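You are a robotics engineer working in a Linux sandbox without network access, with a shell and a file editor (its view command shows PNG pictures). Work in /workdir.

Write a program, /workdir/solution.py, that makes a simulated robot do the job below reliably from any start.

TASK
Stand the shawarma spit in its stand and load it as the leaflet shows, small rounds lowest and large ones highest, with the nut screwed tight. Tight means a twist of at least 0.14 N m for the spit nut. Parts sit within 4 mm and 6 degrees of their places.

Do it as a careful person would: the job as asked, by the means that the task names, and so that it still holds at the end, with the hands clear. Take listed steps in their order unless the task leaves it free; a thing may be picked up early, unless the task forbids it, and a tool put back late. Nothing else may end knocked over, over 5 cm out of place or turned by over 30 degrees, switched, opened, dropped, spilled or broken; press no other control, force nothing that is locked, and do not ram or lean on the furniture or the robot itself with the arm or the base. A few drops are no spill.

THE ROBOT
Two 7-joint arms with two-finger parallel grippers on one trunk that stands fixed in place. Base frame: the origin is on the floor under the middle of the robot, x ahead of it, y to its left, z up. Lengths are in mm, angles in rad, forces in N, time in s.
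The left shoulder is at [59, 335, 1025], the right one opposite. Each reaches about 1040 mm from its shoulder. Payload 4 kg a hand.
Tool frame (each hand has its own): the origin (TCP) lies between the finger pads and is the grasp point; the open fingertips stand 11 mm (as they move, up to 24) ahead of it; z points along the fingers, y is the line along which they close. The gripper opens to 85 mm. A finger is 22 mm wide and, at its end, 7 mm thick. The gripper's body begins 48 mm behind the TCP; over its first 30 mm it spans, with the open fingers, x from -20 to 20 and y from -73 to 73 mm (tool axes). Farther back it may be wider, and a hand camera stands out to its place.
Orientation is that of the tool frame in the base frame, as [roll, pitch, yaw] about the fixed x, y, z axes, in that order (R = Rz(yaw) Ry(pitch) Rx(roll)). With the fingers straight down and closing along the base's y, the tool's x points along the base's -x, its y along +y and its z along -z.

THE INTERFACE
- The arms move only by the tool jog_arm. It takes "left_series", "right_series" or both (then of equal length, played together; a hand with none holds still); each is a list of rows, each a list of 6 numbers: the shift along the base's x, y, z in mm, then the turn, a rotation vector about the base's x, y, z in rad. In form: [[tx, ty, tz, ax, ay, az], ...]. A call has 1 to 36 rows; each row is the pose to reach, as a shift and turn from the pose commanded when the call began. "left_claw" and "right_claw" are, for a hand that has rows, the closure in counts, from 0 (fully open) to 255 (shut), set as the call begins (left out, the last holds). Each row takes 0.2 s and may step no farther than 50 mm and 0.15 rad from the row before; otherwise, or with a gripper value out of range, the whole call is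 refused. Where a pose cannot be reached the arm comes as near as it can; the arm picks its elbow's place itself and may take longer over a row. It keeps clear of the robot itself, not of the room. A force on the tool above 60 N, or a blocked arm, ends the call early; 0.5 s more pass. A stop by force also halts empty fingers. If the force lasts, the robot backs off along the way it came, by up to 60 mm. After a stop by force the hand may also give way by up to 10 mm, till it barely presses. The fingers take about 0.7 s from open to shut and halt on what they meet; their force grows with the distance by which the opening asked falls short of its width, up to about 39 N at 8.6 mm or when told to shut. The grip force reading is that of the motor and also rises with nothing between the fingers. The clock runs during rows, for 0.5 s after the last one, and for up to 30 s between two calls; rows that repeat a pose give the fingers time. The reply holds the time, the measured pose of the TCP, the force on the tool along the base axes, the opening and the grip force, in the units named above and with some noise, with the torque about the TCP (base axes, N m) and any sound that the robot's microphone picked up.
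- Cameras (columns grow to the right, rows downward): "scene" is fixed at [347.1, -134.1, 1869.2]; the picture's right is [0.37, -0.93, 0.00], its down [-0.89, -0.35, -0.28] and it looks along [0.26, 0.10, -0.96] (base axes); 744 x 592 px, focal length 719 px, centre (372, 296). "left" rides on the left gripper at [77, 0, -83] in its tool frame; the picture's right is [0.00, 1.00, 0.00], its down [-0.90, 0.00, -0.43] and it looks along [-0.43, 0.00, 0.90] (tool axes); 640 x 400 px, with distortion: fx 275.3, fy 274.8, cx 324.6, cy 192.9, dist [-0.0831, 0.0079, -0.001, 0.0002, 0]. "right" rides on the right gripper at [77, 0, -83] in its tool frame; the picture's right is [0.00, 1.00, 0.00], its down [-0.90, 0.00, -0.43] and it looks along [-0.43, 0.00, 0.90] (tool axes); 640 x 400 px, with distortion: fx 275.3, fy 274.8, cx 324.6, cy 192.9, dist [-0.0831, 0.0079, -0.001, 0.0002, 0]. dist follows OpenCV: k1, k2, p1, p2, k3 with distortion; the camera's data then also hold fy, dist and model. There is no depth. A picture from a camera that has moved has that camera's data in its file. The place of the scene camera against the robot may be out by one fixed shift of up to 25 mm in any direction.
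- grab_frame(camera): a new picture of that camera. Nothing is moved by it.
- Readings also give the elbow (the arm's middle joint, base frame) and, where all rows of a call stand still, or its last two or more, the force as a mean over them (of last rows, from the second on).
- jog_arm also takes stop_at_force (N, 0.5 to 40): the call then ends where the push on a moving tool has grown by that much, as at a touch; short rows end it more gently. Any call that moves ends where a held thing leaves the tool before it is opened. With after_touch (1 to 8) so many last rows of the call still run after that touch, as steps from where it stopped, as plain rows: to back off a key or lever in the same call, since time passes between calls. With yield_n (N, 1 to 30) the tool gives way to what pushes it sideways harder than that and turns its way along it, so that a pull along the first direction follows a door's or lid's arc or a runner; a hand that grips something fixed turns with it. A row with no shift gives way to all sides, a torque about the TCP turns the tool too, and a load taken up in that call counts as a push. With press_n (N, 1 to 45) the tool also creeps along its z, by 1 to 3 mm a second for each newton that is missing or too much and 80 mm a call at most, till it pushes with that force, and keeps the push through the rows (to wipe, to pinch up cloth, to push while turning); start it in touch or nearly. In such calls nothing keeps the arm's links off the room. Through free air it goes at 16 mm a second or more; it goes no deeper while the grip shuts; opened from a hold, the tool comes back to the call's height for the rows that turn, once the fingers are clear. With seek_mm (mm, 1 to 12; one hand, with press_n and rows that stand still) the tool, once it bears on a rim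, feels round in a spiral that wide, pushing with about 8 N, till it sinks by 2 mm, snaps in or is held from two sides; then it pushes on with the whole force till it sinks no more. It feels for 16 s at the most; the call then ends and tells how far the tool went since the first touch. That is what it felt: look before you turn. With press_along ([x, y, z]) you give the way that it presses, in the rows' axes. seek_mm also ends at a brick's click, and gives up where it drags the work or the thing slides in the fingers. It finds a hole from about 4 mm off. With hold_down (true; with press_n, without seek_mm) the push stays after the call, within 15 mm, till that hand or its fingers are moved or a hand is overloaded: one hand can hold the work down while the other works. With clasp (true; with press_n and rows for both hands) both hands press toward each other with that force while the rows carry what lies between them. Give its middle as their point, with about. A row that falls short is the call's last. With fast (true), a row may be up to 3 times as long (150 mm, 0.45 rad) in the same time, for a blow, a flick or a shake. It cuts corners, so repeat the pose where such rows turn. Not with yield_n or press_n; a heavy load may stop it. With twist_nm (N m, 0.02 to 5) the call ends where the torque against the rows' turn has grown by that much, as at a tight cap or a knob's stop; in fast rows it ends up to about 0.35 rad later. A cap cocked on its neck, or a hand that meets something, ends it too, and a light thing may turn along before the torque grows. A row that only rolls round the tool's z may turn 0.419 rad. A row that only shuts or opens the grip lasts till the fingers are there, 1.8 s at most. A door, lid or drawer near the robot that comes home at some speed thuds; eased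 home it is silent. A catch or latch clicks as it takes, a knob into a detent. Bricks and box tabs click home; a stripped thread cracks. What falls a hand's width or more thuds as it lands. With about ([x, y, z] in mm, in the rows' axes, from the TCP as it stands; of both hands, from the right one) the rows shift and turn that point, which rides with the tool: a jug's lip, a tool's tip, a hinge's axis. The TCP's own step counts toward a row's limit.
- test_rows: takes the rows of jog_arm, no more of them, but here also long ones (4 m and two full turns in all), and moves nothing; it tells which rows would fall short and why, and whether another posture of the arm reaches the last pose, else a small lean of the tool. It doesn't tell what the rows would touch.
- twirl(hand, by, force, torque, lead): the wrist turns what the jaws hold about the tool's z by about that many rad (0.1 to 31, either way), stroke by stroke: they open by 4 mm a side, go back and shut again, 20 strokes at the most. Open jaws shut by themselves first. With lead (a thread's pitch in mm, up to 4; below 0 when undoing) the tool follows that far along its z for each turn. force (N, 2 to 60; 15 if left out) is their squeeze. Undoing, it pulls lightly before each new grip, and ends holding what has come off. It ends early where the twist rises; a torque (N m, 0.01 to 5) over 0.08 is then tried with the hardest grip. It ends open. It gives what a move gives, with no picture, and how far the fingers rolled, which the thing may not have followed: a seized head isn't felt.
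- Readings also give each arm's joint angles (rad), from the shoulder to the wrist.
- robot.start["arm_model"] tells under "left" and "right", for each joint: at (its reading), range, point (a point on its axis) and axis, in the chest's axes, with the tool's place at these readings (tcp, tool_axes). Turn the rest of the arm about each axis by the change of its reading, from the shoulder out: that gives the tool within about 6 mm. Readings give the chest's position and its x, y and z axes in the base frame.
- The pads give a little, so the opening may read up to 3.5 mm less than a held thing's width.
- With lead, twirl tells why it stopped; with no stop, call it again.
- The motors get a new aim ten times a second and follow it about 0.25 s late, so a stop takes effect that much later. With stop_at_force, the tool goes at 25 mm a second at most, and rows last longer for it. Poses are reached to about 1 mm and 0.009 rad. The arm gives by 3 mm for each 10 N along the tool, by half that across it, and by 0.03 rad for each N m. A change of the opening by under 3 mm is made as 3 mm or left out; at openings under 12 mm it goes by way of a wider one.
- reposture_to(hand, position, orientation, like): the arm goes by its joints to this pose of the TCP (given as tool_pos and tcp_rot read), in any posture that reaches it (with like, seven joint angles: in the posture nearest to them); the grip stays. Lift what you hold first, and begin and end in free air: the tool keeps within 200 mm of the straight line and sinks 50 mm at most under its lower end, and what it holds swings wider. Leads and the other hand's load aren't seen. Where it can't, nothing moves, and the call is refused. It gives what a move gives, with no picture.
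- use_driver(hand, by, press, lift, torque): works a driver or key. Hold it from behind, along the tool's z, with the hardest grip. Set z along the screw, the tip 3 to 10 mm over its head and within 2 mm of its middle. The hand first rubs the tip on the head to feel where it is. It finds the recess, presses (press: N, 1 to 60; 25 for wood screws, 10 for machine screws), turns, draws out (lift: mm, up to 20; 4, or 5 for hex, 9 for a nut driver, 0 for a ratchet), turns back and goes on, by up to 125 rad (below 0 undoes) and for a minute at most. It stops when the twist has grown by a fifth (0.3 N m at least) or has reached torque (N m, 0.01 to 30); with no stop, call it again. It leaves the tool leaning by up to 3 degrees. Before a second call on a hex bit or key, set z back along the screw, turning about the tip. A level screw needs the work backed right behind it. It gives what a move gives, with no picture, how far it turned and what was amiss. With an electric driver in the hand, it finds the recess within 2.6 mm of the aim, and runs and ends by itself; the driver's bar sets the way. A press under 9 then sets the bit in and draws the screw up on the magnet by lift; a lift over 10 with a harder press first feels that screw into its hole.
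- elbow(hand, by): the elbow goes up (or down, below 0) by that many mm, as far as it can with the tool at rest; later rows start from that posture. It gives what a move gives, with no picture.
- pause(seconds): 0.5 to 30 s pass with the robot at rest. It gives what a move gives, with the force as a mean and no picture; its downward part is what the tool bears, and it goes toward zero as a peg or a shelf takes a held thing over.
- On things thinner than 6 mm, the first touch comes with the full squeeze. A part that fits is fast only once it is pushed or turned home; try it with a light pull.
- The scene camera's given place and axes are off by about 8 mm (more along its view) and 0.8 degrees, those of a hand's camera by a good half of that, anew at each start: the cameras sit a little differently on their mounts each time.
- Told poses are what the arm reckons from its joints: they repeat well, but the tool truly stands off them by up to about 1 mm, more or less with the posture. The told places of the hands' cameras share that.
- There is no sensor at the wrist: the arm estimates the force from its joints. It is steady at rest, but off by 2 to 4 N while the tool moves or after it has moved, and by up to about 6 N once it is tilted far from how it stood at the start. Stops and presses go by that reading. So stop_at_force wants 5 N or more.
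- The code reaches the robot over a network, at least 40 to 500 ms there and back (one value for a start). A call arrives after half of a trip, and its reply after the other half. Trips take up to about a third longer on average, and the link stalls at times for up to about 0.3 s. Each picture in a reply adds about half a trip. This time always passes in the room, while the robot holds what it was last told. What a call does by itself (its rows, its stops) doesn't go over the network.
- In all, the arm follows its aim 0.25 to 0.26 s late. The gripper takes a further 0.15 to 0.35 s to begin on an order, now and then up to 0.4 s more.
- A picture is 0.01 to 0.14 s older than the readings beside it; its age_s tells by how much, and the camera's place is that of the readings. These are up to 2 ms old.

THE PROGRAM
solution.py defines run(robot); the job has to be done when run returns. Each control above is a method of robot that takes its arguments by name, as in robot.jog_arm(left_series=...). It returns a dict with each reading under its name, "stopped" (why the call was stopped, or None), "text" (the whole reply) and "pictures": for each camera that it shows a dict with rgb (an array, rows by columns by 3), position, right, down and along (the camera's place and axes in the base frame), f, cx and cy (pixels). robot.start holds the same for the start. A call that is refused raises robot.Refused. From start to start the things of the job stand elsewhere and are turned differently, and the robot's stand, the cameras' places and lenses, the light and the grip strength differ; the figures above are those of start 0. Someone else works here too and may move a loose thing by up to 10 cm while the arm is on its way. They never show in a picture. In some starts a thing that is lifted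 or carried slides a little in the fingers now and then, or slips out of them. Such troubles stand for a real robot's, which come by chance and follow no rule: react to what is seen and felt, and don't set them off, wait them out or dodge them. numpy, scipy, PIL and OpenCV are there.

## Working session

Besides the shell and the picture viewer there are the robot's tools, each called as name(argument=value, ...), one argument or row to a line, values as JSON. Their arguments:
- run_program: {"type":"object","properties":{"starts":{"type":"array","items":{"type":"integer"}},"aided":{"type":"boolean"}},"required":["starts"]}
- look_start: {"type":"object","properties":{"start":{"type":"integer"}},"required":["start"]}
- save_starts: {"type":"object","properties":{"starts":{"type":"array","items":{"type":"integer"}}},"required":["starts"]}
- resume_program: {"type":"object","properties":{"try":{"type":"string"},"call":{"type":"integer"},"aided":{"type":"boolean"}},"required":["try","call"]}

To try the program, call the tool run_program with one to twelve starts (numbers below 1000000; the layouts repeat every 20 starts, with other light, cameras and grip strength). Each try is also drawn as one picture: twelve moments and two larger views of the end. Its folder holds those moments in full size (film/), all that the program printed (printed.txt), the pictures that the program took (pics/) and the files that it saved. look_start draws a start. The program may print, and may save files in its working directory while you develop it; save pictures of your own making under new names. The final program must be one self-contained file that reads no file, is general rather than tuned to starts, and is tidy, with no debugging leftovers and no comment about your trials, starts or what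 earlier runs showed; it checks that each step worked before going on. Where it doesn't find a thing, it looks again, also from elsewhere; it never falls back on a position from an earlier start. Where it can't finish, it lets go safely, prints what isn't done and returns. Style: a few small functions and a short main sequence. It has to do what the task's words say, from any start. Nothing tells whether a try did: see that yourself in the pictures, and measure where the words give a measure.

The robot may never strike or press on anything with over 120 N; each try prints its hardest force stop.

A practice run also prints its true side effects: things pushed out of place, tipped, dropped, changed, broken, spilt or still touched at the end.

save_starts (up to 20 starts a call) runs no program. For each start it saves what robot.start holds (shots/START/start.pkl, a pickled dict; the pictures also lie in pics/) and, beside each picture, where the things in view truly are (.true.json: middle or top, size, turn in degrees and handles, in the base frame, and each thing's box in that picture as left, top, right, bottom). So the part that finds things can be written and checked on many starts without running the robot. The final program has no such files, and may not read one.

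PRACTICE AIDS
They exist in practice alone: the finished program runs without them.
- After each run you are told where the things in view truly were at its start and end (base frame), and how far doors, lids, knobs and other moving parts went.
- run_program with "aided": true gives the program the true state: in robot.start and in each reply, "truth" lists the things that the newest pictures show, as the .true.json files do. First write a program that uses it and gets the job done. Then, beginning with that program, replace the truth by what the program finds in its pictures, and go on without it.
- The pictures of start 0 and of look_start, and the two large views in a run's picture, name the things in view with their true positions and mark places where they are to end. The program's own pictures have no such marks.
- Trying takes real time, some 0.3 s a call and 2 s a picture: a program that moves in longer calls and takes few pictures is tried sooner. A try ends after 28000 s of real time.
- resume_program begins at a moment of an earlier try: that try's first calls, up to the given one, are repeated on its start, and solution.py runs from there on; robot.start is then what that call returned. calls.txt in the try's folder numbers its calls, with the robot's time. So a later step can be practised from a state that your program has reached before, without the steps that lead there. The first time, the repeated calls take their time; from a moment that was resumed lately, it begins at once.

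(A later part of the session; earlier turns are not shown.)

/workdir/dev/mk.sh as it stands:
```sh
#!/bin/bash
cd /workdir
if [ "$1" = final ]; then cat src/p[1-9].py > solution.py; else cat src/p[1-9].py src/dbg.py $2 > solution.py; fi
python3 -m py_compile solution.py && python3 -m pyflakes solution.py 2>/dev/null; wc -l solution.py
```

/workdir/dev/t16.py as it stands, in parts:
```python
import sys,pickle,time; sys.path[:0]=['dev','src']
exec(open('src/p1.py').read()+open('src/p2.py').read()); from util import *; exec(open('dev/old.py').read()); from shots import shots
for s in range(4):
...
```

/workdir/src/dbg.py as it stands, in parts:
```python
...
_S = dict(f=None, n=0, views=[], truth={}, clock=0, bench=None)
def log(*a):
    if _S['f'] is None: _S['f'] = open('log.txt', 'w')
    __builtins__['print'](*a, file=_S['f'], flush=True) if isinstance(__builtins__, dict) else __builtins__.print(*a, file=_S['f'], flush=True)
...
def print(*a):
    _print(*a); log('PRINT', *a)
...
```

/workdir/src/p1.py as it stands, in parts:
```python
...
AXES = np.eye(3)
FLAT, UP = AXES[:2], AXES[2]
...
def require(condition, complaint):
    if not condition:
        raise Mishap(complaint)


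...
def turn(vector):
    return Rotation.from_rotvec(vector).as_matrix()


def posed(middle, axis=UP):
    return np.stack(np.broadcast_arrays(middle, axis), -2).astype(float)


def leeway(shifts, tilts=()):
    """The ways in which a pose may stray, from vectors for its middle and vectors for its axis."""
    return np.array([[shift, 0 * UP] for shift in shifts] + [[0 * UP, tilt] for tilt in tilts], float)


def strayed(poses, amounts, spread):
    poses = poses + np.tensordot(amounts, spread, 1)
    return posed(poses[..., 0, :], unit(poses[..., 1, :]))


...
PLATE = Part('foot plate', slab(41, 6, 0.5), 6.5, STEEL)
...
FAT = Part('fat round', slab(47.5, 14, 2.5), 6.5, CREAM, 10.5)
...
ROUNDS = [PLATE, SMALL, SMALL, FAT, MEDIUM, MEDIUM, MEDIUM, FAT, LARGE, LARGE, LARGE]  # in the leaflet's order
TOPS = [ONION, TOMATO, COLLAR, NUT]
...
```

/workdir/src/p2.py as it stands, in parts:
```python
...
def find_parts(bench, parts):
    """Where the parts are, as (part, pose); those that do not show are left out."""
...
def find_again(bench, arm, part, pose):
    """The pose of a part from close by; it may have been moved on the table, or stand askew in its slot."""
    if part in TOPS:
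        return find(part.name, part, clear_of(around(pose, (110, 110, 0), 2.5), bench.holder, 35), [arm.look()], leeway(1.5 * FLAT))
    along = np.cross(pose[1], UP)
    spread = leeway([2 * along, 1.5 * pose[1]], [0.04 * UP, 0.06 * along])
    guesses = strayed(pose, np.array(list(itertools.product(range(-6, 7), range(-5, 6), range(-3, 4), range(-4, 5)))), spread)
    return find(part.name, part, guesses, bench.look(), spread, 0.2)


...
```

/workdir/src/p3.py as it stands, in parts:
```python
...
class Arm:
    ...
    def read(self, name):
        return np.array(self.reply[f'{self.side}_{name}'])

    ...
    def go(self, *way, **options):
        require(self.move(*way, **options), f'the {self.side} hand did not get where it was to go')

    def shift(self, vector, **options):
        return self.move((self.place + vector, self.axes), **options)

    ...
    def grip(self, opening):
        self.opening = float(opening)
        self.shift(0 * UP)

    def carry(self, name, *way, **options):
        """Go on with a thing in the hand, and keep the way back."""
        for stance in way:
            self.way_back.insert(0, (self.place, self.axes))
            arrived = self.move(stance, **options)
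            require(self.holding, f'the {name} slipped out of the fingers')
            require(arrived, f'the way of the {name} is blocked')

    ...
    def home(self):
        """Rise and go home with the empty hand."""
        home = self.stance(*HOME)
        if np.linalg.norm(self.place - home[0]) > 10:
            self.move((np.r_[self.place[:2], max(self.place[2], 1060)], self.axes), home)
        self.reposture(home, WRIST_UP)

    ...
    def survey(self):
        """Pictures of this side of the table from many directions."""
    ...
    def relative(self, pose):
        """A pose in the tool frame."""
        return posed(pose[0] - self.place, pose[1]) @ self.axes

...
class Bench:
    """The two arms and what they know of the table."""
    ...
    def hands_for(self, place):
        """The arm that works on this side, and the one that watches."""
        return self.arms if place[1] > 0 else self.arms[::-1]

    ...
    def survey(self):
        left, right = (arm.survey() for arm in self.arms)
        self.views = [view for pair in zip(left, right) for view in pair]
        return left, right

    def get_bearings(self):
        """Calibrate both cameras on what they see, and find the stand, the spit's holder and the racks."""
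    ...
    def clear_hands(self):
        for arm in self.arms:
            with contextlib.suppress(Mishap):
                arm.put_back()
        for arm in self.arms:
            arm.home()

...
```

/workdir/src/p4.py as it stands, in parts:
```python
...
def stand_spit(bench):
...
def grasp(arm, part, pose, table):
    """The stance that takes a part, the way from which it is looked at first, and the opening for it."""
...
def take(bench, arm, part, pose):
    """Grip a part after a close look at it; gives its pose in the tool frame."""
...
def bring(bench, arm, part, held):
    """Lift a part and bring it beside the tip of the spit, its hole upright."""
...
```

```bash
cd /workdir && cat src/p4.py src/dbg.py
```

```text
# ---------------------------------------------------------------- the spit

TWISTS = (0, 3, 6, 9, 6, 3, 0, -3, -6, -9, -6, -3, 0, 4, 8, 12, 15, 10, 5, 0, -4, -8, -12, -15)


def take_spit(bench, arm, spit):
    """Grip the spit low on its shaft after a close look; gives its pose in the tool frame."""
    axes = arm.leaning(25, 55)
    before = spit[0] + 73 * UP - 70 * axes[:, 2]
    arm.opening = OPEN
    arm.go((np.r_[before[:2], arm.place[2]], axes), (before, axes))
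    views = bench.look()
    spit = find('spit', SHAFT, around(spit, (30, 30, 0), 2), views, leeway(FLAT, 0.005 * FLAT))
    bench.socket = fit(SOCKET, bench.socket, views, leeway(FLAT, 0.01 * FLAT))
    arm.go((spit[0] + 73 * spit[1] - 8 * axes[:, 2], axes), step=10, stop_at_force=10)
    arm.grip(0)
    return arm.relative(spit)


def insert_spit(arm, held, seat):
    """Lower the square foot into the socket; where it stays on the rim, turn it to and fro."""
    axes = arm.axes
    arm.settle(seat + 36 * UP - axes @ held[0], axes)
    arm.shift(-45 * UP, step=4, stop_at_force=8)
    for angle in TWISTS:
        if arm.absolute(held)[0, 2] < seat[2] + 15:
            break
        turned = turn(np.radians(angle) * UP) @ axes
        stance = np.r_[(seat - turned @ held[0])[:2], arm.place[2]], turned
        arm.move(stance, stance, stance, press_n=8, press_along=[0, 0, -1])
    arm.shift(-20 * UP, step=4, stop_at_force=10)
    require(arm.absolute(held)[0, 2] < seat[2] + 15, 'the spit does not go into the stand')


def stand_spit(bench):
    spit = find_spit(bench)
    if np.linalg.norm(spit[0] - bench.socket[0]) > 15:
        arm, watcher = bench.hands_for(spit[0])
        aside = watcher.stance((560, 200, 1000), 35, 70)
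        watcher.go(aside, (bench.socket[0] + watcher.own(-80, 100, 126), watcher.leaning(50, 70)))
        held = take_spit(bench, arm, spit)
        arm.carry('spit', (arm.place + 55 * UP, arm.axes), step=10)
        held, seat = find_held_spit(arm, watcher, held), bench.socket[0] + 3 * UP
        twist = np.arctan2(np.cross(bench.holder[1], bench.socket[1])[2], bench.holder[1] @ bench.socket[1])
        axes = turn(((twist + np.pi / 4) % (np.pi / 2) - np.pi / 4) * UP) @ arm.axes
        over = seat + 50 * UP - axes @ held[0]
        arm.carry('spit', (np.r_[arm.place[:2], over[2]], arm.axes), (over, axes), step=10, stop_at_force=10)
        insert_spit(arm, find_held_spit(arm, watcher, held), seat)
        arm.release(40, -60 * arm.axes[:, 2])
        find('spit in the stand', SHAFT, around(posed(seat), (1, 1, 0), 1), bench.look(), leeway(0.5 * FLAT, 0.005 * FLAT))
        watcher.go(aside)
    bench.spit, bench.top = posed(bench.socket[0] + 3 * UP), bench.socket[0, 2] + 6
    for each in bench.arms:
        each.home()


# ---------------------------------------------------------------- loading

HOVER = 12


def grasp(arm, part, pose, table):
    """The stance that takes a part, the way from which it is looked at first, and the opening for it."""
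    if part in ROUNDS:
        across = -np.sign(pose[1, 1]) * pose[1]
        ahead = unit(np.cross(UP, across))
        z = unit(ahead - 0.45 * np.cross(across, ahead))
        spare = (LARGE.radius - part.radius) / 4  # keeps the knuckles off larger neighbours
        return pose[0] - (part.radius + spare - 0.5) * z, np.column_stack([np.cross(across, z), across, z]), -50 * z, part.radius / 2
    axes = arm.leaning(30, 42)
    place = np.r_[pose[0, :2], table + (14 if part is TOMATO else 11)] - axes @ [-4, 0, 15]
    return place, axes, 60 * UP, 2 * part.radius + 16


def take(bench, arm, part, pose):
    """Grip a part after a close look at it; gives its pose in the tool frame."""
    for _ in range(3):
        place, axes, back, arm.opening = grasp(arm, part, pose, bench.table)
        arm.go((place + back + 90 * UP, axes), (place + back, axes))
        expected, pose = pose, find_again(bench, arm, part, pose)
        if part in ROUNDS or np.linalg.norm(pose[0] - expected[0]) < 10:
            break
        arm.shift(90 * UP)
    place, axes, back, _ = grasp(arm, part, pose, bench.table)
    arm.go((place + back, axes), (place, axes), step=8, stop_at_force=8)
    arm.grip(part.squeeze)
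    middle, axis = arm.relative(pose)
    return posed(middle * [1, 0, 1], AXES[1] if part in ROUNDS else axis)


def bring(bench, arm, part, held):
    """Lift a part and bring it beside the tip of the spit, its hole upright."""
    level = bench.spit[0] + (TIP + HOVER + part.height / 2) * UP
    arm.carry(part.name, (arm.place + 50 * UP, arm.axes), step=12)
    if part in ROUNDS:
        axes, ahead = arm.leaning(28, 90, 90 * arm.sign), (part.radius + 15) * arm.inward(28)
        way = [(arm.place + (level - arm.absolute(held)[0]) * UP, arm.axes), (level + arm.own(-10, 160, 6) - axes @ held[0], axes)]
    else:
        axes, ahead = arm.leaning(55, 42), (part.radius + 35) * arm.inward(55)
        way = [(arm.place + 70 * UP, axes), (level + arm.own(-70, 130, 20) - axes @ held[0], axes)]
    arm.carry(part.name, *way, (level - ahead - axes @ held[0], axes), step=35)


def thread(bench, arm, part, held):
    """Set the hole of a held part over the tip of the spit and lower it on; gives its pose in the tool frame."""
    beside, axes, tip = arm.place, arm.axes, bench.spit[0] + TIP * UP
    depth = 17 if part is NUT else min(34, tip[2] - bench.top + 1)
    for misses in range(16):
        held = find_held(bench, arm, part, held)
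        axis = axes @ held[1] * np.sign(axes[2] @ held[1])
        if axis[2] < 0.98:
            axes = turn(np.cross(axis, UP)) @ axes
        aim = tip + part.hole / 4 * np.sqrt(misses) * heading(137.5 * misses)
        over = aim + (HOVER + part.height / 2) * UP - axes @ held[0]
        arm.go((np.r_[arm.place[:2], over[2]], axes))
        arm.settle(over, axes)
        arm.shift(-(HOVER + depth) * UP, step=4, stop_at_force=7)
        if not arm.holding or over[2] - HOVER - arm.place[2] > (4 if part is NUT else depth - 7):
            return held
        if part is NUT and not arm.shift(8 * UP, step=1.5, stop_at_force=9):  # once on the thread it withstands a pull
            return held
        arm.go((over, axes), (np.r_[beside[:2], over[2]], axes), step=15)
    raise Mishap(f'the {part.name} does not go onto the spit')


def lay(bench, arm, part, held):
    """Lower a threaded part as far as the fingers fit, let it go and draw the hand back."""
    if part in ROUNDS:
        height = max(bench.table + 105, bench.top + part.height / 2 + 24)
        opening, back = max(2 * (height - bench.top - 16), part.height + 10), -45 * arm.axes[:, 2]
    else:
        height = bench.top + part.height / 2 + (8 if part is NUT else 1)
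        opening, back = 2 * part.radius + 16, 40 * UP - 50 * arm.inward(55)
    arm.shift((height - arm.absolute(held)[0, 2]) * UP, step=5, stop_at_force=15 if part in ROUNDS else 7)
    arm.release(opening, back)


def load(bench, part):
    """Put one part on the spit."""
    entry = next((entry for entry in bench.found if entry[0] is part), None)
    require(entry, f'the {part.name} is not to be seen')
    bench.found = [other for other in bench.found if other is not entry]
    arm, watcher = bench.hands_for(entry[1][0])
    arm.home()
    bench.watch(watcher)
    held = take(bench, arm, part, entry[1])
    bring(bench, arm, part, held)
    lay(bench, arm, part, thread(bench, arm, part, held))
    require(on_stack(bench, part, bench.look()), f'the {part.name} is not on the stack')
    arm.shift(arm.own(-10, 100, 0))


# ---------------------------------------------------------------- the nut

STROKE = np.linspace(-28, 39.5, 11)  # inward headings of the left hand; four and a half of the nut's 24 knurls
NUT_IN_HAND = np.array([-7.5, 0, 18.8])
PITCH, TIGHT = 1, 0.14


def about_nut(arm, middle, angle):
    axes = arm.leaning(angle, 42)
    return middle - axes @ NUT_IN_HAND, axes


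def knurls(arm, middle):
    """Where the nut's middle is, and the phase of its knurls."""
    view = arm.look()
    middle = find('nut', NUT, around(posed(middle), (4, 4, 0), 1), [view], leeway(0.5 * FLAT))[0]
    ring = sample(view.smooth, view.project(middle + 7 * UP + 13.2 * spokes(UP, 240))[None])[0].sum(1)
    return middle, np.angle(np.fft.rfft(ring)[24])


def stroke(arm, middle, lowest):
    """Turn the nut on by one stroke with the hardest grip and come back; gives the twist that it bore at the end."""
    arm.grip(0)
    require(arm.holding, 'the fingers missed the nut')
    heights = np.maximum(middle[2] - PITCH * (STROKE - STROKE[0]) / 360, lowest)
    arm.go(*[about_nut(arm, np.r_[middle[:2], height], angle) for height, angle in zip(heights, STROKE)][1:])
    twist = arm.read('moment')[2]
    arm.grip(38)
    twist -= arm.read('moment')[2]
    middle[2] = heights[-1]
    arm.go(*[about_nut(arm, middle, angle) for angle in STROKE[-2::-1]])
    return twist


def tighten(bench):
    """Screw the nut down till it stays behind in the turning fingers."""
    arm, middle, lowest = bench.left, bench.spit[0] + TIP * UP, bench.spit[0, 2] + SHOULDER + NUT.height / 2
    for each in bench.arms:
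        each.home()
    arm.reposture(arm.stance(*SURVEY[0]), WRIST_DOWN)
    arm.opening = 45
    arm.go(about_nut(arm, middle + 50 * UP, 28))
    middle, _ = knurls(arm, middle)
    arm.go(about_nut(arm, middle, 28), step=10, stop_at_force=10)
    arm.go(*[about_nut(arm, middle, angle) for angle in STROKE[8::-1]])
    _, phase = knurls(arm, middle)
    twists, tight = [], False
    for _ in range(60):
        twist, before = stroke(arm, middle, lowest), phase
        _, phase = knurls(arm, middle)
        twists = twists[-4:] + [twist] if np.cos(phase - before) > 0.3 else []
        tight = len(twists) == 5 and np.median(twists) > TIGHT
        if tight:
            break
    arm.release(45, 50 * UP)
    require(tight, 'the nut does not come tight')


# ---------------------------------------------------------------- the job

def persist(bench, parts, step, *arguments, done=lambda: False):
    """Carry out a step; after a mishap clear the hands, look over the table anew and try again."""
    for _ in range(5):
        try:
            return step(bench, *arguments)
        except Mishap as mishap:
            print(mishap)
        bench.clear_hands()
        bench.survey()
        if done():
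            return
        bench.found = find_parts(bench, parts)
    raise Mishap('giving up')


def run(robot):
    bench, parts = Bench(robot), ROUNDS + TOPS
    try:
        bench.get_bearings()
        bench.found = find_parts(bench, parts)
        persist(bench, parts, stand_spit)
        while parts:
            persist(bench, parts, load, parts[0], done=lambda: on_stack(bench, parts[0], bench.views))
            bench.top += parts.pop(0).height
        persist(bench, parts, tighten)
    except (Mishap, robot.Refused) as mishap:
        print(mishap, '- not done:', ', '.join([part.name for part in parts] + ['tightening the nut']))
    bench.clear_hands()


# ---- development logging
import pickle, time, traceback, inspect
np.set_printoptions(precision=2, suppress=True, linewidth=220)
_S = dict(f=None, n=0, views=[], truth={}, clock=0, bench=None)
def log(*a):
    if _S['f'] is None: _S['f'] = open('log.txt', 'w')
    __builtins__['print'](*a, file=_S['f'], flush=True) if isinstance(__builtins__, dict) else __builtins__.print(*a, file=_S['f'], flush=True)
_print = print
def print(*a):
    _print(*a); log('PRINT', *a)
def _where(skip=('go', 'move', 'shift', 'settle', 'grip', 'find', 'search', '_search', '_fit', 'call', '_look', 'look', 'carry', 'release', '<listcomp>', '<genexpr>')):
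    f = inspect.currentframe().f_back.f_back
    while f and f.f_code.co_name in skip: f = f.f_back
    return f'{f.f_code.co_name}:{f.f_lineno}'
class _Spy:
    def __init__(s, r): s.r = r; s.start = r.start; s.Refused = r.Refused
    def __getattr__(s, name):
        def call(**k):
            _S['n'] += 1
            try: r = getattr(s.r, name)(**k)
            except s.Refused as e: log('REFUSED', name, e); raise
            _S['clock'] = r.get('clock', _S['clock'])
            if r.get('truth'): _S['truth'] = r['truth']
            if name != 'grab_frame':
                sd = k.get('hand') or ('left' if 'left_series' in k else 'right')
                ex = [l[:110] for l in r['text'].split('\n') if 'heard' in l or 'out of reach' in l]
                log(f"{_S['n']:4d} {r['clock']:6.1f} {name[:3]} {_where():22s} {sd[0]}", np.array(r[sd + '_tool_pos']), 'F', np.array(r[sd + '_wrist_force']).round(0), 'w', r[sd + '_gripper_width'], r[sd + '_grasp_force'],
                    'q', np.array(r[sd + '_joint angles']).round(1), ('STOP ' + r['stopped'][:100]) if r['stopped'] else '', *ex)
            return r
        return call
_look0, _search0, _run0 = Arm.look, search, run
def _look(self):
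    v = _look0(self); v.n = _S['n']
    _S['views'].append(dict(n=_S['n'], side=self.side, tool=self.place, axes=self.axes, opening=self.opening, where=_where(), truth=_S['truth']))
    pickle.dump(dict(views=_S['views'], cal={a.side: (a.mount, a.grey) for a in _S['bench'].arms}), open('views.pkl', 'wb'))
    return v
Arm.look = _look
def _search(shape, guesses, views, spread, *a, **k):
    t = time.time(); pose, score = _search0(shape, guesses, views, spread, *a, **k)
    name = getattr(shape, 'name', type(shape).__name__); note = ''
    key = 'shawarma' if name in ('Spike', 'Rod') or 'flange' in name else name.split()[-1] if name.split()[0] in ('top', 'spit') else name.split()[0]
    T = sorted([x for x in _S['truth'] if key in x['name']], key=lambda x: np.linalg.norm(np.array(x['centre']) - pose[0]))
    if T: note = f"true {T[0]['centre']} tilt {T[0]['tilt']} err {(pose[0] - T[0]['centre'] + (100 * pose[1] if key == 'shawarma' else 0)).round(1)}"
    if name == 'Spike': note += f' tip {pose[0] + TIP * pose[1]}'
    log(f'     see {_where():18s} {name}', pose[0].round(1), pose[1], f'score {score:.2f}', [getattr(v, 'n', 0) for v in views[:2]], f'{time.time() - t:.1f}s', note)
    return pose, score
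search = _search
_init0 = Bench.__init__
def _init(self, robot): _init0(self, robot); _S['bench'] = self
Bench.__init__ = _init
_parts0 = find_parts
def find_parts(*a, **k):
    found = _parts0(*a, **k)
    for e in found: log('     found', e[0].name, e[1][0].round(1), e[1][1])
    return found
_stroke0, _knurls0 = stroke, knurls
def _T(key):
    t = [x for x in _S['truth'] if key in x['name']]
    return (t[0]['centre'], t[0]['yaw'], t[0].get('foot_top_z')) if t else None
def stroke(*a):
    t = _stroke0(*a); log('     twist', round(t, 2), _T('nut'), _T('shaw')); return t
def knurls(*a):
    r = _knurls0(*a); log('     phase', round(np.degrees(r[1]))); return r
def run(robot):
    try: _run0(_Spy(robot))
    except BaseException: log(traceback.format_exc()); raise
```

```bash
cd /workdir && cp -r src src_bak_ctx_$(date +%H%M) && python3 - <<'E'
import re
p=open('src/p4.py').read()
old=p[p.index("def take(bench, arm, part, pose):"):p.index("def bring(")]
new='''def take(bench, arm, part, pose):
    """Grip a part after a close look at it; gives its pose in the tool frame."""
    for _ in range(3):
        place, axes, back, arm.opening = grasp(arm, part, pose, bench.table)
        arm.go((place + back + 90 * UP, axes), (place + back, axes))
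        expected, pose = pose, find_again(bench, arm, part, pose)
        if part in ROUNDS or np.linalg.norm(pose[0] - expected[0]) < 10:
            break
        arm.shift(90 * UP)
    place, axes, back, _ = grasp(arm, part, pose, bench.table)
    if part in ROUNDS and abs(pose[1] @ expected[1]) > 0.992:  # a slight skew straightens in the grip
        axes = arm.axes
    arm.go((place + back, axes), (place, axes), step=8, stop_at_force=8)
    arm.grip(part.squeeze)
    require(arm.holding, f'the fingers missed the {part.name}')
    middle, axis = arm.relative(pose)
    return posed(middle * [1, 0, 1], AXES[1] if part in ROUNDS else axis)


'''
open('src/p4.py','w').write(p.replace(old,new))
p=open('src/p2.py').read()
p=p.replace("spread = leeway([2 * along, 1.5 * pose[1]], [0.04 * UP, 0.06 * along])\n    guesses = strayed(pose, np.array(list(itertools.product(range(-6, 7),","spread = leeway([2 * along, 1.5 * pose[1]], [0.04 * UP, 0.06 * along])\n    guesses = strayed(pose, np.array(list(itertools.product(range(-10, 11),")
open('src/p2.py','w').write(p)
E
cat dev/n9.py; cat dev/t3.py; cat dev/fallen_data.py; cat dev/rv.py; ls runs | tail -40
```

```text
def _drop(bench, part, pose, h):
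    arm, watcher = bench.hands_for(pose[0])
    arm.home()
    held = take(bench, arm, part, pose)
    arm.carry(part.name, (arm.place + 50 * UP, arm.axes), step=12)
    arm.carry(part.name, (arm.place + (h - 50) * UP, arm.axes), step=35)
    arm.way_back = []
    arm.grip(part.height + 2); arm.shift(0 * UP); arm.shift(30 * UP); arm.home()
def _run0(robot):
    bench = Bench(robot)
    bench.get_bearings()
    bench.found = find_parts(bench, ROUNDS + TOPS)
    rng = np.random.default_rng(int(abs(robot.start['pictures']['left']['fy'] * 1000)))
    stand_spit(bench)
    for side in (1, -1):
        mine = sorted([e for e in bench.found if e[0] in ROUNDS and e[1][0, 1] * side > 0], key=lambda e: e[1][0, 1])
        k = rng.integers(0, 2); picks = [mine[k], mine[rng.integers(3, len(mine))]]
        for part, pose in picks:
            h = rng.uniform(70, 170)
            try: _drop(bench, part, pose, h)
            except Mishap as m: print(m); bench.clear_hands(); continue
            robot.grab_frame(camera='scene'); _S['views'].append(dict(n=_S['n'], side='scene', truth=_S['truth']))
            T = [t for t in _S['truth'] if part.name.split()[0] in t['name']]
            log('DROP', part.name, pose[0].round(), round(h), [(t['centre'], t['tilt'], t['yaw']) for t in T if abs(t['centre'][0] - 760) > 6 or abs(t['tilt'] - 90) > 8 or abs(t['centre'][1] - pose[0, 1]) < 6])
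    bench.survey()
    log('ALL', [(t['name'], t['centre'], t['tilt']) for t in _S['truth']])
import sys,re,time; sys.path.insert(0,'dev')
from rv import *
np.set_printoptions(precision=1,suppress=True,linewidth=200)
class B: pass
def bench_of(name):
    R=Run(name); ns=[n for n,m in R.meta.items() if m.get('where','').startswith('survey')]
    b=B(); mk=lambda ns:[R.view(n) for p in zip(ns[:7],ns[7:14]) for n in p]
    b.views=mk(ns[:14]); b.first=b.views
    m=[l for l in open(R.dir+'/log.txt') if 'find_square' in l]
    sq=[np.array(re.search(r'\[(.*?)\]',l)[1].split(),float) for l in m]
    b.socket=S.posed(sq[0]); b.table=sq[0][2]-34; b.holder=S.posed(sq[1])
    b.racks=np.concatenate(list(S.rack_places(b))); b.views=mk(ns[-14:])
    T={}
    for n in ns[-14:]:
        for t in R.meta[n]['truth']: T[(t['name'],tuple(np.round(np.array(t['centre'])/8)))]=t
    b.truth=list(T.values()); b.R=R
    return b
def axis_of(t):
    return S.turn(np.radians(t['yaw'])*S.UP)@S.turn(np.radians(t['tilt'])*S.AXES[0])@S.UP
if __name__=='__main__':
  for d in sorted(glob.glob('runs/'+sys.argv[1])):
    b=bench_of(d.split('/')[-1]); t0=time.time(); F=S.find_racked(b,S.ROUNDS); print(d,len(F),f'{time.time()-t0:.1f}s'); used=set()
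    for part,pose in F:
        t=min(b.truth,key=lambda t:np.linalg.norm(pose[0]-t['centre'])); e=pose[0]-t['centre']; used.add(id(t))
        if np.linalg.norm(e[:2])>3.5 or part.name.split()[0] not in t['name'] or abs(t['tilt']-90)>2: print('  ',part.name,pose[0],pose[1]*57.3,'|',t['name'],t['centre'],t['tilt'],t['yaw'],e)
    for t in b.truth:
        if id(t) not in used and ('round' in t['name'] or 'plate' in t['name']): print('   MISSED',t['name'],t['centre'],t['tilt'],t['yaw'])
import sys,re,time; sys.path.insert(0,'dev')
from t3 import *
def cases(pats):
    out=[]
    for d in sorted(sum([glob.glob('runs/'+p) for p in pats],[])):
        b=bench_of(d.split('/')[-1]); R=b.R
        ns=[n for n,m in R.meta.items() if m.get('where','').startswith('survey')]; seen=set()
        for k in range(14,len(ns)-13,14):
            g=ns[k:k+14]; T={}
            for n in g:
                for t in R.meta[n]['truth']: T[(t['name'],tuple(np.round(np.array(t['centre'])/8)))]=t
            for t in T.values():
                c=t['centre']
                if ('round' in t['name'] or 'plate' in t['name']) and abs(t['tilt']-90)>10 and np.hypot(c[0]-690,c[1])>20 and c[2]>700 and tuple(c) not in seen:
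                    seen.add(tuple(c)); out.append(dict(run=d.split('/')[-1],ns=[n for p in zip(g[:7],g[7:]) for n in p],t=t,all=list(T.values()),table=b.table,racks=b.racks,socket=b.socket,holder=b.holder))
    return out
if __name__=='__main__':
    C=cases(sys.argv[2:]); pickle.dump(C,open(sys.argv[1],'wb'))
    ims=[]
    for c in C:
        print(c['run'],c['ns'][0],c['t']['name'],c['t']['centre'],c['t']['tilt'],c['t']['yaw'])
        R=Run(c['run']); v=R.view(c['ns'][0 if c['t']['centre'][1]>0 else 1]); im=v.rgb.copy()
        for sg in (1,):
            part=[p for p in S.ROUNDS if p.name.split()[0] in c['t']['name']][0]
            for p in v.project(part.details(S.posed(c['t']['centre'],axis_of(c['t'])),v.eye)[0]): cv2.circle(im,tuple(p.astype(int)),1,(0,255,0),-1)
        ims.append(im[20:320,70:570])
    while len(ims)%3: ims.append(0*ims[0])
    cv2.imwrite('v/a.png',np.vstack([np.hstack(ims[i:i+3]) for i in range(0,len(ims),3)])[...,::-1])
"""Offline access to the views of a run."""
import sys,pickle,glob,types,numpy as np,cv2
sys.path.insert(0,'/workdir/dev')
from util import load,overlay
from mont import mont
S=types.ModuleType('S'); exec(compile(''.join(open(f).read() for f in sorted(glob.glob('/workdir/src/p[1-9].py'))),'src','exec'),S.__dict__)
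class Run:
    def __init__(s,name):
        s.dir='/workdir/runs/'+name; d=pickle.load(open(s.dir+'/views.pkl','rb')); s.cal=d['cal']
        fs=[f for f in glob.glob(s.dir+'/pics/*.png') if not f.split('/')[-1].startswith('000_')]
        fs.sort(key=lambda f:int(f.split('/')[-1].split('_')[0]))
        s.meta={v['n']:dict(v,file=f) for v,f in zip(d['views'],fs)}
        assert all(m['side'] in m['file'] for m in s.meta.values())
    def view(s,n):
        m=s.meta[n]; mount,grey=s.cal[m['side']]
        v=S.View(load(m['file']),m['tool'],mount,grey); v.n=n; v.meta=m; return v
    def truth(s,n,key):
        return [t for t in s.meta[n]['truth'] if key in t['name']]
    def show(s,ns,out='/workdir/v/a.png',cols=2,scale=1.3):
        mont([s.meta[n]['file'] for n in ns],out,cols,scale)
015_start7
015_start8
015_start9
016_start2
016_start7
017_start2
018_start2
019_start0
019_start1
019_start2
019_start3
020_start2
020_start9
021_start0
021_start1
021_start10
021_start4
021_start5
021_start6
021_start7
021_start8
022_start4
022_start8
023_start4
023_start8
024_start4
025_start4
026_start4
027_start11
027_start12
027_start13
027_start14
027_start15
027_start16
027_start17
027_start18
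028_start0
028_start1
028_start23
028_start3
```

```bash
cd /workdir && cat dev/e11.py | head -150; cat dev/kin.py | head -80; nproc; free -g
```

```text
AX=np.array([690,0,0.])
IDS={(574,-99):0,(567,-82):3,(543,-149):4,(519,-51):5,(581,-131):6,(583,-81):7,(631,-171):8,(584,-99):9}
def mirror(a,p,az,tilt,roll=0): return np.array(p)*[1,a.sg,1],leaning(-a.sg*az,tilt,-a.sg*roll)
def like(a,q): return np.array(q)*[a.sg,1,a.sg,1,a.sg,1,a.sg]
def home(a): return mirror(a,(580,270,1080),15,65)
def T(r,nm,near=None):
    c=[t for t in r['truth'] if nm in t['name']]
    if near is not None: c.sort(key=lambda t:np.linalg.norm(np.array(t['centre'])-near))
    return c[0] if c else dict(centre=None,tilt=None,yaw=None,foot_top_z=None)
def S(t): return t['centre'],t['tilt'],t['yaw']
def tip(w): return 24+57.15*(np.sqrt(1-((w/2-5.87)/57.15)**2)-0.9947)
def spit(a,src,dst,look):
    Q=leaning(-25,55); src=np.r_[src,850.]; dst=np.r_[dst,850.]
    play({a:a.path([(src-Q[:,2]*70,Q)])},claws={a:claw(50)}); a.go(src-Q[:,2]*8,step=20); a.grip(255)
    for tag,p,st in (('up',a.p+[0,0,38],10),('go',dst-Q[:,2]*8+[0,0,38],30)):
        r=a.go(p,step=st); t=T(r,'sha'); P,M=a.pose(); d=(np.array(t['centre'])-P)
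        if r['stopped'] or abs(d[2]-22.4)>2 or t['tilt']>1 or r['left_gripper_width']<8:
            log(tag,'EVENT',r['stopped'],d,S(t),r['left_gripper_width']); r=a.go(hold=8); log('  later',S(T(r,'sha')),r['left_gripper_width']); look()
            if r['left_gripper_width']<8 or T(r,'sha')['tilt']>2: return False
    a.go(a.p-[0,0,60],step=5,stop_at_force=8); a.grip(claw(50)); a.go(a.p-Q[:,2]*60); log('spit',a.last['clock'],S(T(a.last,'sha')))
    return T(a.last,'sha')['tilt']<8
def pick_loose(a,c,d,h,w):
    Q=leaning(-a.sg*30,40); off=Q@[-4,0,15]; p=np.r_[c[:2],740+(14 if h>30 else 11)]-off
    play({a:a.path([(np.r_[a.p[:2],max(a.p[2],880)],None),(p+[0,0,110],Q),(p+[0,0,50],Q)])},claws={a:claw(d+16)})
    a.go(p,step=12); a.grip(claw(w)); return p
LOOSE=(('onion half',54,20,50),('cored tomato',53,34,50),('top collar',35,12,0))
def run(robot):
    n=IDS[tuple(int(v) for v in T(robot.start,'onion')['centre'][:2])] if T(robot.start,'onion')['centre'] else 9
    L,R=Arm(robot,'left'),Arm(robot,'right'); both=(L,R)
    play({a:a.path([([380,a.sg*330,1150],None)]) for a in both})
    for a in both: a.repost(*home(a),like(a,[0,0.1,0,2.3,-0.6,-0.45,0.45]))
    def look(cam='scene'): return robot.grab_frame(camera=cam)
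    look()
    if n==0:
        L.go([560,200,1080],leaning(-25,55)); here,there=(625,170),(690,0)
        for k in range(24):
            here=T(L.last,'sha')['centre'][:2] if k else here
            if not spit(L,here,((690,0),(625,170))[k%2],look): break
    if n==3:
        for k in range(30):
            nm,d,h,w=LOOSE[k%3]; t=T(look() if k<3 else R.last,nm)
            if not t['centre'] or abs(t['tilt'])>10 or t['centre'][0]>670 or t['centre'][2]<700: continue
            p=pick_loose(R,np.array(t['centre']),d,h,w); c0=np.array(t['centre'])-p; out=[]
            for tag,q,st in (('up',p+[0,0,60],15),('high',[620,-130,1060],40),('back',p+[0,0,60],40)):
                r=R.go(q,step=st); t=T(r,nm); P,M=R.pose()
                if r['stopped'] or r['right_gripper_width']<d-4:
                    R.go(hold=8); out.append(f'{tag} OUT {(r["stopped"] or "")[:18]} {P} {S(T(look(),nm))}'); break
                c=np.array(t['centre'])-P
                if np.linalg.norm(c-c0)>2.5: out.append(f'{tag} slid {c-c0} {t["tilt"]}')
                c0=c
            else: R.go(p+[0,0,1],step=10,stop_at_force=8); R.grip(claw(d+16))
            log(k,R.last['clock'],nm,*out)
    if n==9:
        for z in (40,120,250):
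            for nm,d,h,w in LOOSE+(('spit nut',27,15,0),):
                t=T(look(),nm)
                if not t['centre'] or t['tilt']>10 or t['centre'][0]>670 or t['centre'][2]<700: continue
                a=L if t['centre'][1]>0 else R
                p=pick_loose(a,np.array(t['centre']),d,h,w); a.go(p+[0,0,z]); a.grip(claw(d+8)); r=a.go(hold=8); log(z,nm,t['centre'],'->',S(T(r,nm)))
                a.go(np.r_[a.p[:2],900])
        look()
    if n in (4,6):
        a=L; L.go([560,200,1080],leaning(-25,55)); spit(L,(625,170),(690,0),look); L.go(*home(L))
        pick_loose(a,np.array(T(look(),'nut')['centre']),27,15,0); G=np.array([-4,0,15.])
        a.go(a.p+[0,0,60],step=15); a.go(a.p+[0,0,50],leaning(-55,40)); a.go([620,130,1060]); Q=leaning(27,40); R.go([500,-330,1100])
        a.go(AX+[0,0,1024]-Q@G,Q); look('left'); p=a.p
        for dx in (4,3,2,0):
            a.go(p+[dx,0,0]); c=T(a.last,'nut')['centre']; r=a.go(a.p-[0,0,22],step=2,stop_at_force=6); log('offset',dx,c,'->',T(r,'nut')['centre'],T(r,'nut')['foot_top_z'],S(T(r,'sha')))
            if T(r,'nut')['foot_top_z'][0]<1001: break
        c=a.p+a.R@G; p0,R0=a.p,a.R
        def at(t,dz): return c+turn([0,0,-t])@(p0-c)-[0,0,dz],turn([0,0,-t])@R0
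        ts=np.linspace(0,1.92,14); dz=0; prev=T(a.last,'nut')['yaw']; level=0.3; stuck=0
        for k in range(34):
            a.grip(255); m0=a.last['left_moment'][2]; f=a.last['left_grasp_force']
            r=play({a:[at(t,dz+t*0.16) for t in ts[1:]]},twist_nm=level); t=T(r,'nut'); done=np.linalg.norm(Rot.from_matrix(a.pose()[1]@R0.T).as_rotvec())
            a.grip(claw(38)); turned=(prev-t['yaw'])%360; prev=t['yaw']
            log(k,r['clock'],f,'level',level,'M',m0,r['left_moment'][2],a.last['left_moment'][2],'hand',round(np.degrees(done)),'nut',turned,t['foot_top_z'],T(r,'sha')['yaw'],(r['stopped'] or '')[:18],*extra(r))
            dz+=done*0.16
            if turned<8 or turned>300:
                stuck+=1; level=round(level+0.12,2)
                if stuck>=7: break
            play({a:[at(t,dz) for t in ts[::-1] if t<done-0.02 or t==0]})
    if n in (5,7,8):
        for y,r,t,w,nm,spot in {5:[(240,53,14,10,'medium',(560,370)),(332,63,14,9,'large',(450,200))],7:[(286,43,14,10,'small',(600,370)),(194,48,14,11,'fat',(480,300))],8:[(-194,41,6,0,'foot',(600,-450)),(-240,63,14,9,'large',(450,-330))]}[n]:
            a=L if y>0 else R; b=R if y>0 else L
            c=np.array([760,y,746+r]); Q=leaning(0,60); s=r-1
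            play({a:a.path([(c-Q[:,2]*(s+50)+[0,0,90],Q),(c-Q[:,2]*(s+50),Q)])},claws={a:claw(t+7)}); a.go(c-Q[:,2]*s,step=12); a.grip(claw(w)); a.go(a.p+[0,0,160],step=20)
            H=leaning(-a.sg*75,90,-a.sg*90); a.go(np.r_[spot,930]-H[:,2]*s,H); a.go(np.r_[a.p[:2],835]); a.grip(0); a.go(a.p-H[:,2]*50); a.go(a.p+[0,0,100]); a.go(*home(a)); a.report('laid',1)
            for trial,(deep,lean,sq) in enumerate(((4,8,4),(3,8,5),(4,0,4),(5,12,6))):
                tr=T(look(),nm,np.r_[spot,747]); c=np.array(tr['centre'],float); top=740+t; log(nm,'lies',S(tr))
                az=-a.sg*45; Q=turn(heading(az)*np.radians(lean)*-a.sg)@leaning(az,45); wc=r-5; wo=wc+11
                corner=np.array([-11,a.sg*(wo/2+3.5),tip(wo)]); p=np.r_[c[:2],top-deep]-Q@corner
                play({a:a.path([(p+[0,0,130],Q),(p+[0,0,30],Q)])},claws={a:claw(wo)})
                if trial==0: look(a.side)
                a.go(p,step=3,stop_at_force=6); a.report('in'); log('   depth',top-(a.pose()[0]+Q@corner)[2],S(T(a.last,nm,c)))
                if trial==0: look(a.side)
                a.go(a.p+[0,0,0.5]); a.grip(claw(wc-sq)); a.report('pinch'); log('   ',S(T(a.last,nm,c)))
                a.go(a.p+[0,0,30],step=5); a.report('lift'); tr=T(a.last,nm,c); log('   lifted',deep,lean,S(tr))
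                if tr['centre'][2]>765: break
                a.go(*home(a))
            else: continue
            rel=(np.array(tr['centre'])-a.p)@a.R; m=np.array([590,0,1000.])
            a.go(a.p+[0,0,200],step=25); a.go(m-a.R@rel); a.report('mid',1); tr=T(look(b.side),nm,m); log('   mid',S(tr))
            if tr['centre'] is None or tr['centre'][2]<900: a.go(*home(a)); continue
            H=leaning(-b.sg*45,90,-b.sg*90); c=np.array(tr['centre'],float)
            play({b:b.path([(c-H[:,2]*(s+90),H)])},claws={b:claw(t+14)}); look(b.side); b.go(c-H[:,2]*(s+2),step=10,stop_at_force=8); b.report('take',1); look(a.side)
            b.grip(claw(w)); b.report('took'); a.grip(claw(wo)); a.go(a.p+[0,0,60],step=10); log('   given',S(T(a.last,nm,m)),b.pose()[0]); look(a.side)
            a.go(*home(a)); b.go([520,b.sg*500,900]); b.grip(0); b.go(b.p-H[:,2]*50); b.go(*home(b))
import numpy as np, pickle
from scipy.spatial.transform import Rotation as Rot
from scipy.optimize import least_squares
def fk(m,q,chest=np.array([0,0,1024.8])):
    R=np.eye(3); t=np.zeros(3); pts=[]
    for a,p,d in zip(m['axis'],m['point'],np.array(q)-m['at']):
        a=np.array(a);p=np.array(p)
        pts.append(R@p+t+chest)
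        Ri=Rot.from_rotvec(a*d).as_matrix()
        t=R@(p-Ri@p)+t; R=R@Ri
    return R@np.array(m['tcp'])+t+chest, R@np.array(m['tool_axes']).T, np.array(pts)
def ik(m,p,R,q0,elb=None,w=0.02):
    lo,hi=np.array(m['range']).T
    def f(q):
        P,Q,pts=fk(m,q)
        r=[P-p,300*Rot.from_matrix(Q@R.T).as_rotvec(),0.5*(q-q0)]
        if elb is not None: r.append(w*(pts[3]-elb))
        return np.concatenate(r)
    s=least_squares(f,np.clip(q0,lo+1e-3,hi-1e-3),bounds=(lo,hi))
    return s.x,np.linalg.norm(s.fun[:6])
2
               total        used        free      shared  buff/cache   available
Mem:               3           0           3           0           0           3
Swap:              0           0           0
```

```bash
cd /workdir && cat > dev/n11.py <<'E'

def _drop(bench, part, pose, rng):
    arm, watcher = bench.hands_for(pose[0])
    arm.home()
    held = take(bench, arm, part, pose)
    h = rng.uniform(60, 190)
    arm.carry(part.name, (arm.place + 50 * UP, arm.axes), step=12)
    arm.carry(part.name, (arm.place + (h - 50) * UP, arm.axes), step=35)
    off = np.array([rng.uniform(-25, 15), rng.uniform(-22, 22), 0]) * (h > 110) + [0, rng.uniform(-6, 6), 0]
    arm.carry(part.name, (arm.place + off, turn(np.radians([rng.uniform(-14, 14), 0, rng.uniform(-10, 10)])) @ arm.axes), step=35)
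    arm.way_back = []
    arm.grip(part.height + 8); arm.shift(0 * UP); arm.shift(30 * UP); arm.home()
    return h, off
def _run0(robot):
    bench = Bench(robot)
    bench.get_bearings()
    bench.found = find_parts(bench, ROUNDS + TOPS)
    rng = np.random.default_rng(int(robot.start['pictures']['left']['rgb'].sum()))
    stand_spit(bench)
    for rep in range(2):
        for side in (1, -1):
            mine = [e for e in bench.found if e[0] in ROUNDS and e[1][0, 1] * side > 0]
            if not mine: continue
            w = np.array([3 if e[0] is PLATE else 1.5 if e[0] is FAT else 1 for e in mine])
            part, pose = mine[rng.choice(len(mine), p=w / w.sum())]
            try: h, off = _drop(bench, part, pose, rng)
            except Mishap as m: print(m); bench.clear_hands(); continue
            log('DROP', part.name, pose[0].round(), round(h), off.round())
        bench.survey()
        bench.found = find_parts(bench, ROUNDS + TOPS)
        robot.grab_frame(camera='scene'); _S['views'].append(dict(n=_S['n'], side='scene', truth=_S['truth']))
        log('ALL', [(t['name'], t['centre'], t['tilt'], t['yaw']) for t in _S['truth'] if ('round' in t['name'] or 'plate' in t['name']) and (abs(t['centre'][0] - 760) > 6 or abs(t['tilt'] - 90) > 4)])
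        bench.found = [e for e in bench.found if any(np.linalg.norm(e[1][0] - t['centre']) < 6 and abs(t['tilt'] - 90) < 3 for t in _S['truth'])]
E
dev/mk.sh dev dev/n11.py; ls runs/*/log.txt | head -30; grep -l "lifted" runs/*/log.txt runs/*/printed.txt 2>/dev/null
```

```text
994 solution.py
runs/004_start0/log.txt
runs/005_start0/log.txt
runs/006_start0/log.txt
runs/006_start3/log.txt
runs/007_start0/log.txt
runs/007_start1/log.txt
runs/007_start2/log.txt
runs/007_start3/log.txt
runs/008_start0/log.txt
runs/008_start3/log.txt
runs/008_start4/log.txt
runs/008_start5/log.txt
runs/008_start6/log.txt
runs/008_start7/log.txt
runs/008_start8/log.txt
runs/008_start9/log.txt
runs/009_start2/log.txt
runs/010_start2/log.txt
runs/011_start2/log.txt
runs/012_start2/log.txt
runs/013_start0/log.txt
runs/013_start3/log.txt
runs/013_start4/log.txt
runs/013_start5/log.txt
runs/013_start6/log.txt
runs/013_start7/log.txt
runs/013_start8/log.txt
runs/013_start9/log.txt
runs/014_start0/log.txt
runs/014_start2/log.txt
runs/013_start5/log.txt
runs/013_start7/log.txt
runs/013_start8/log.txt
```

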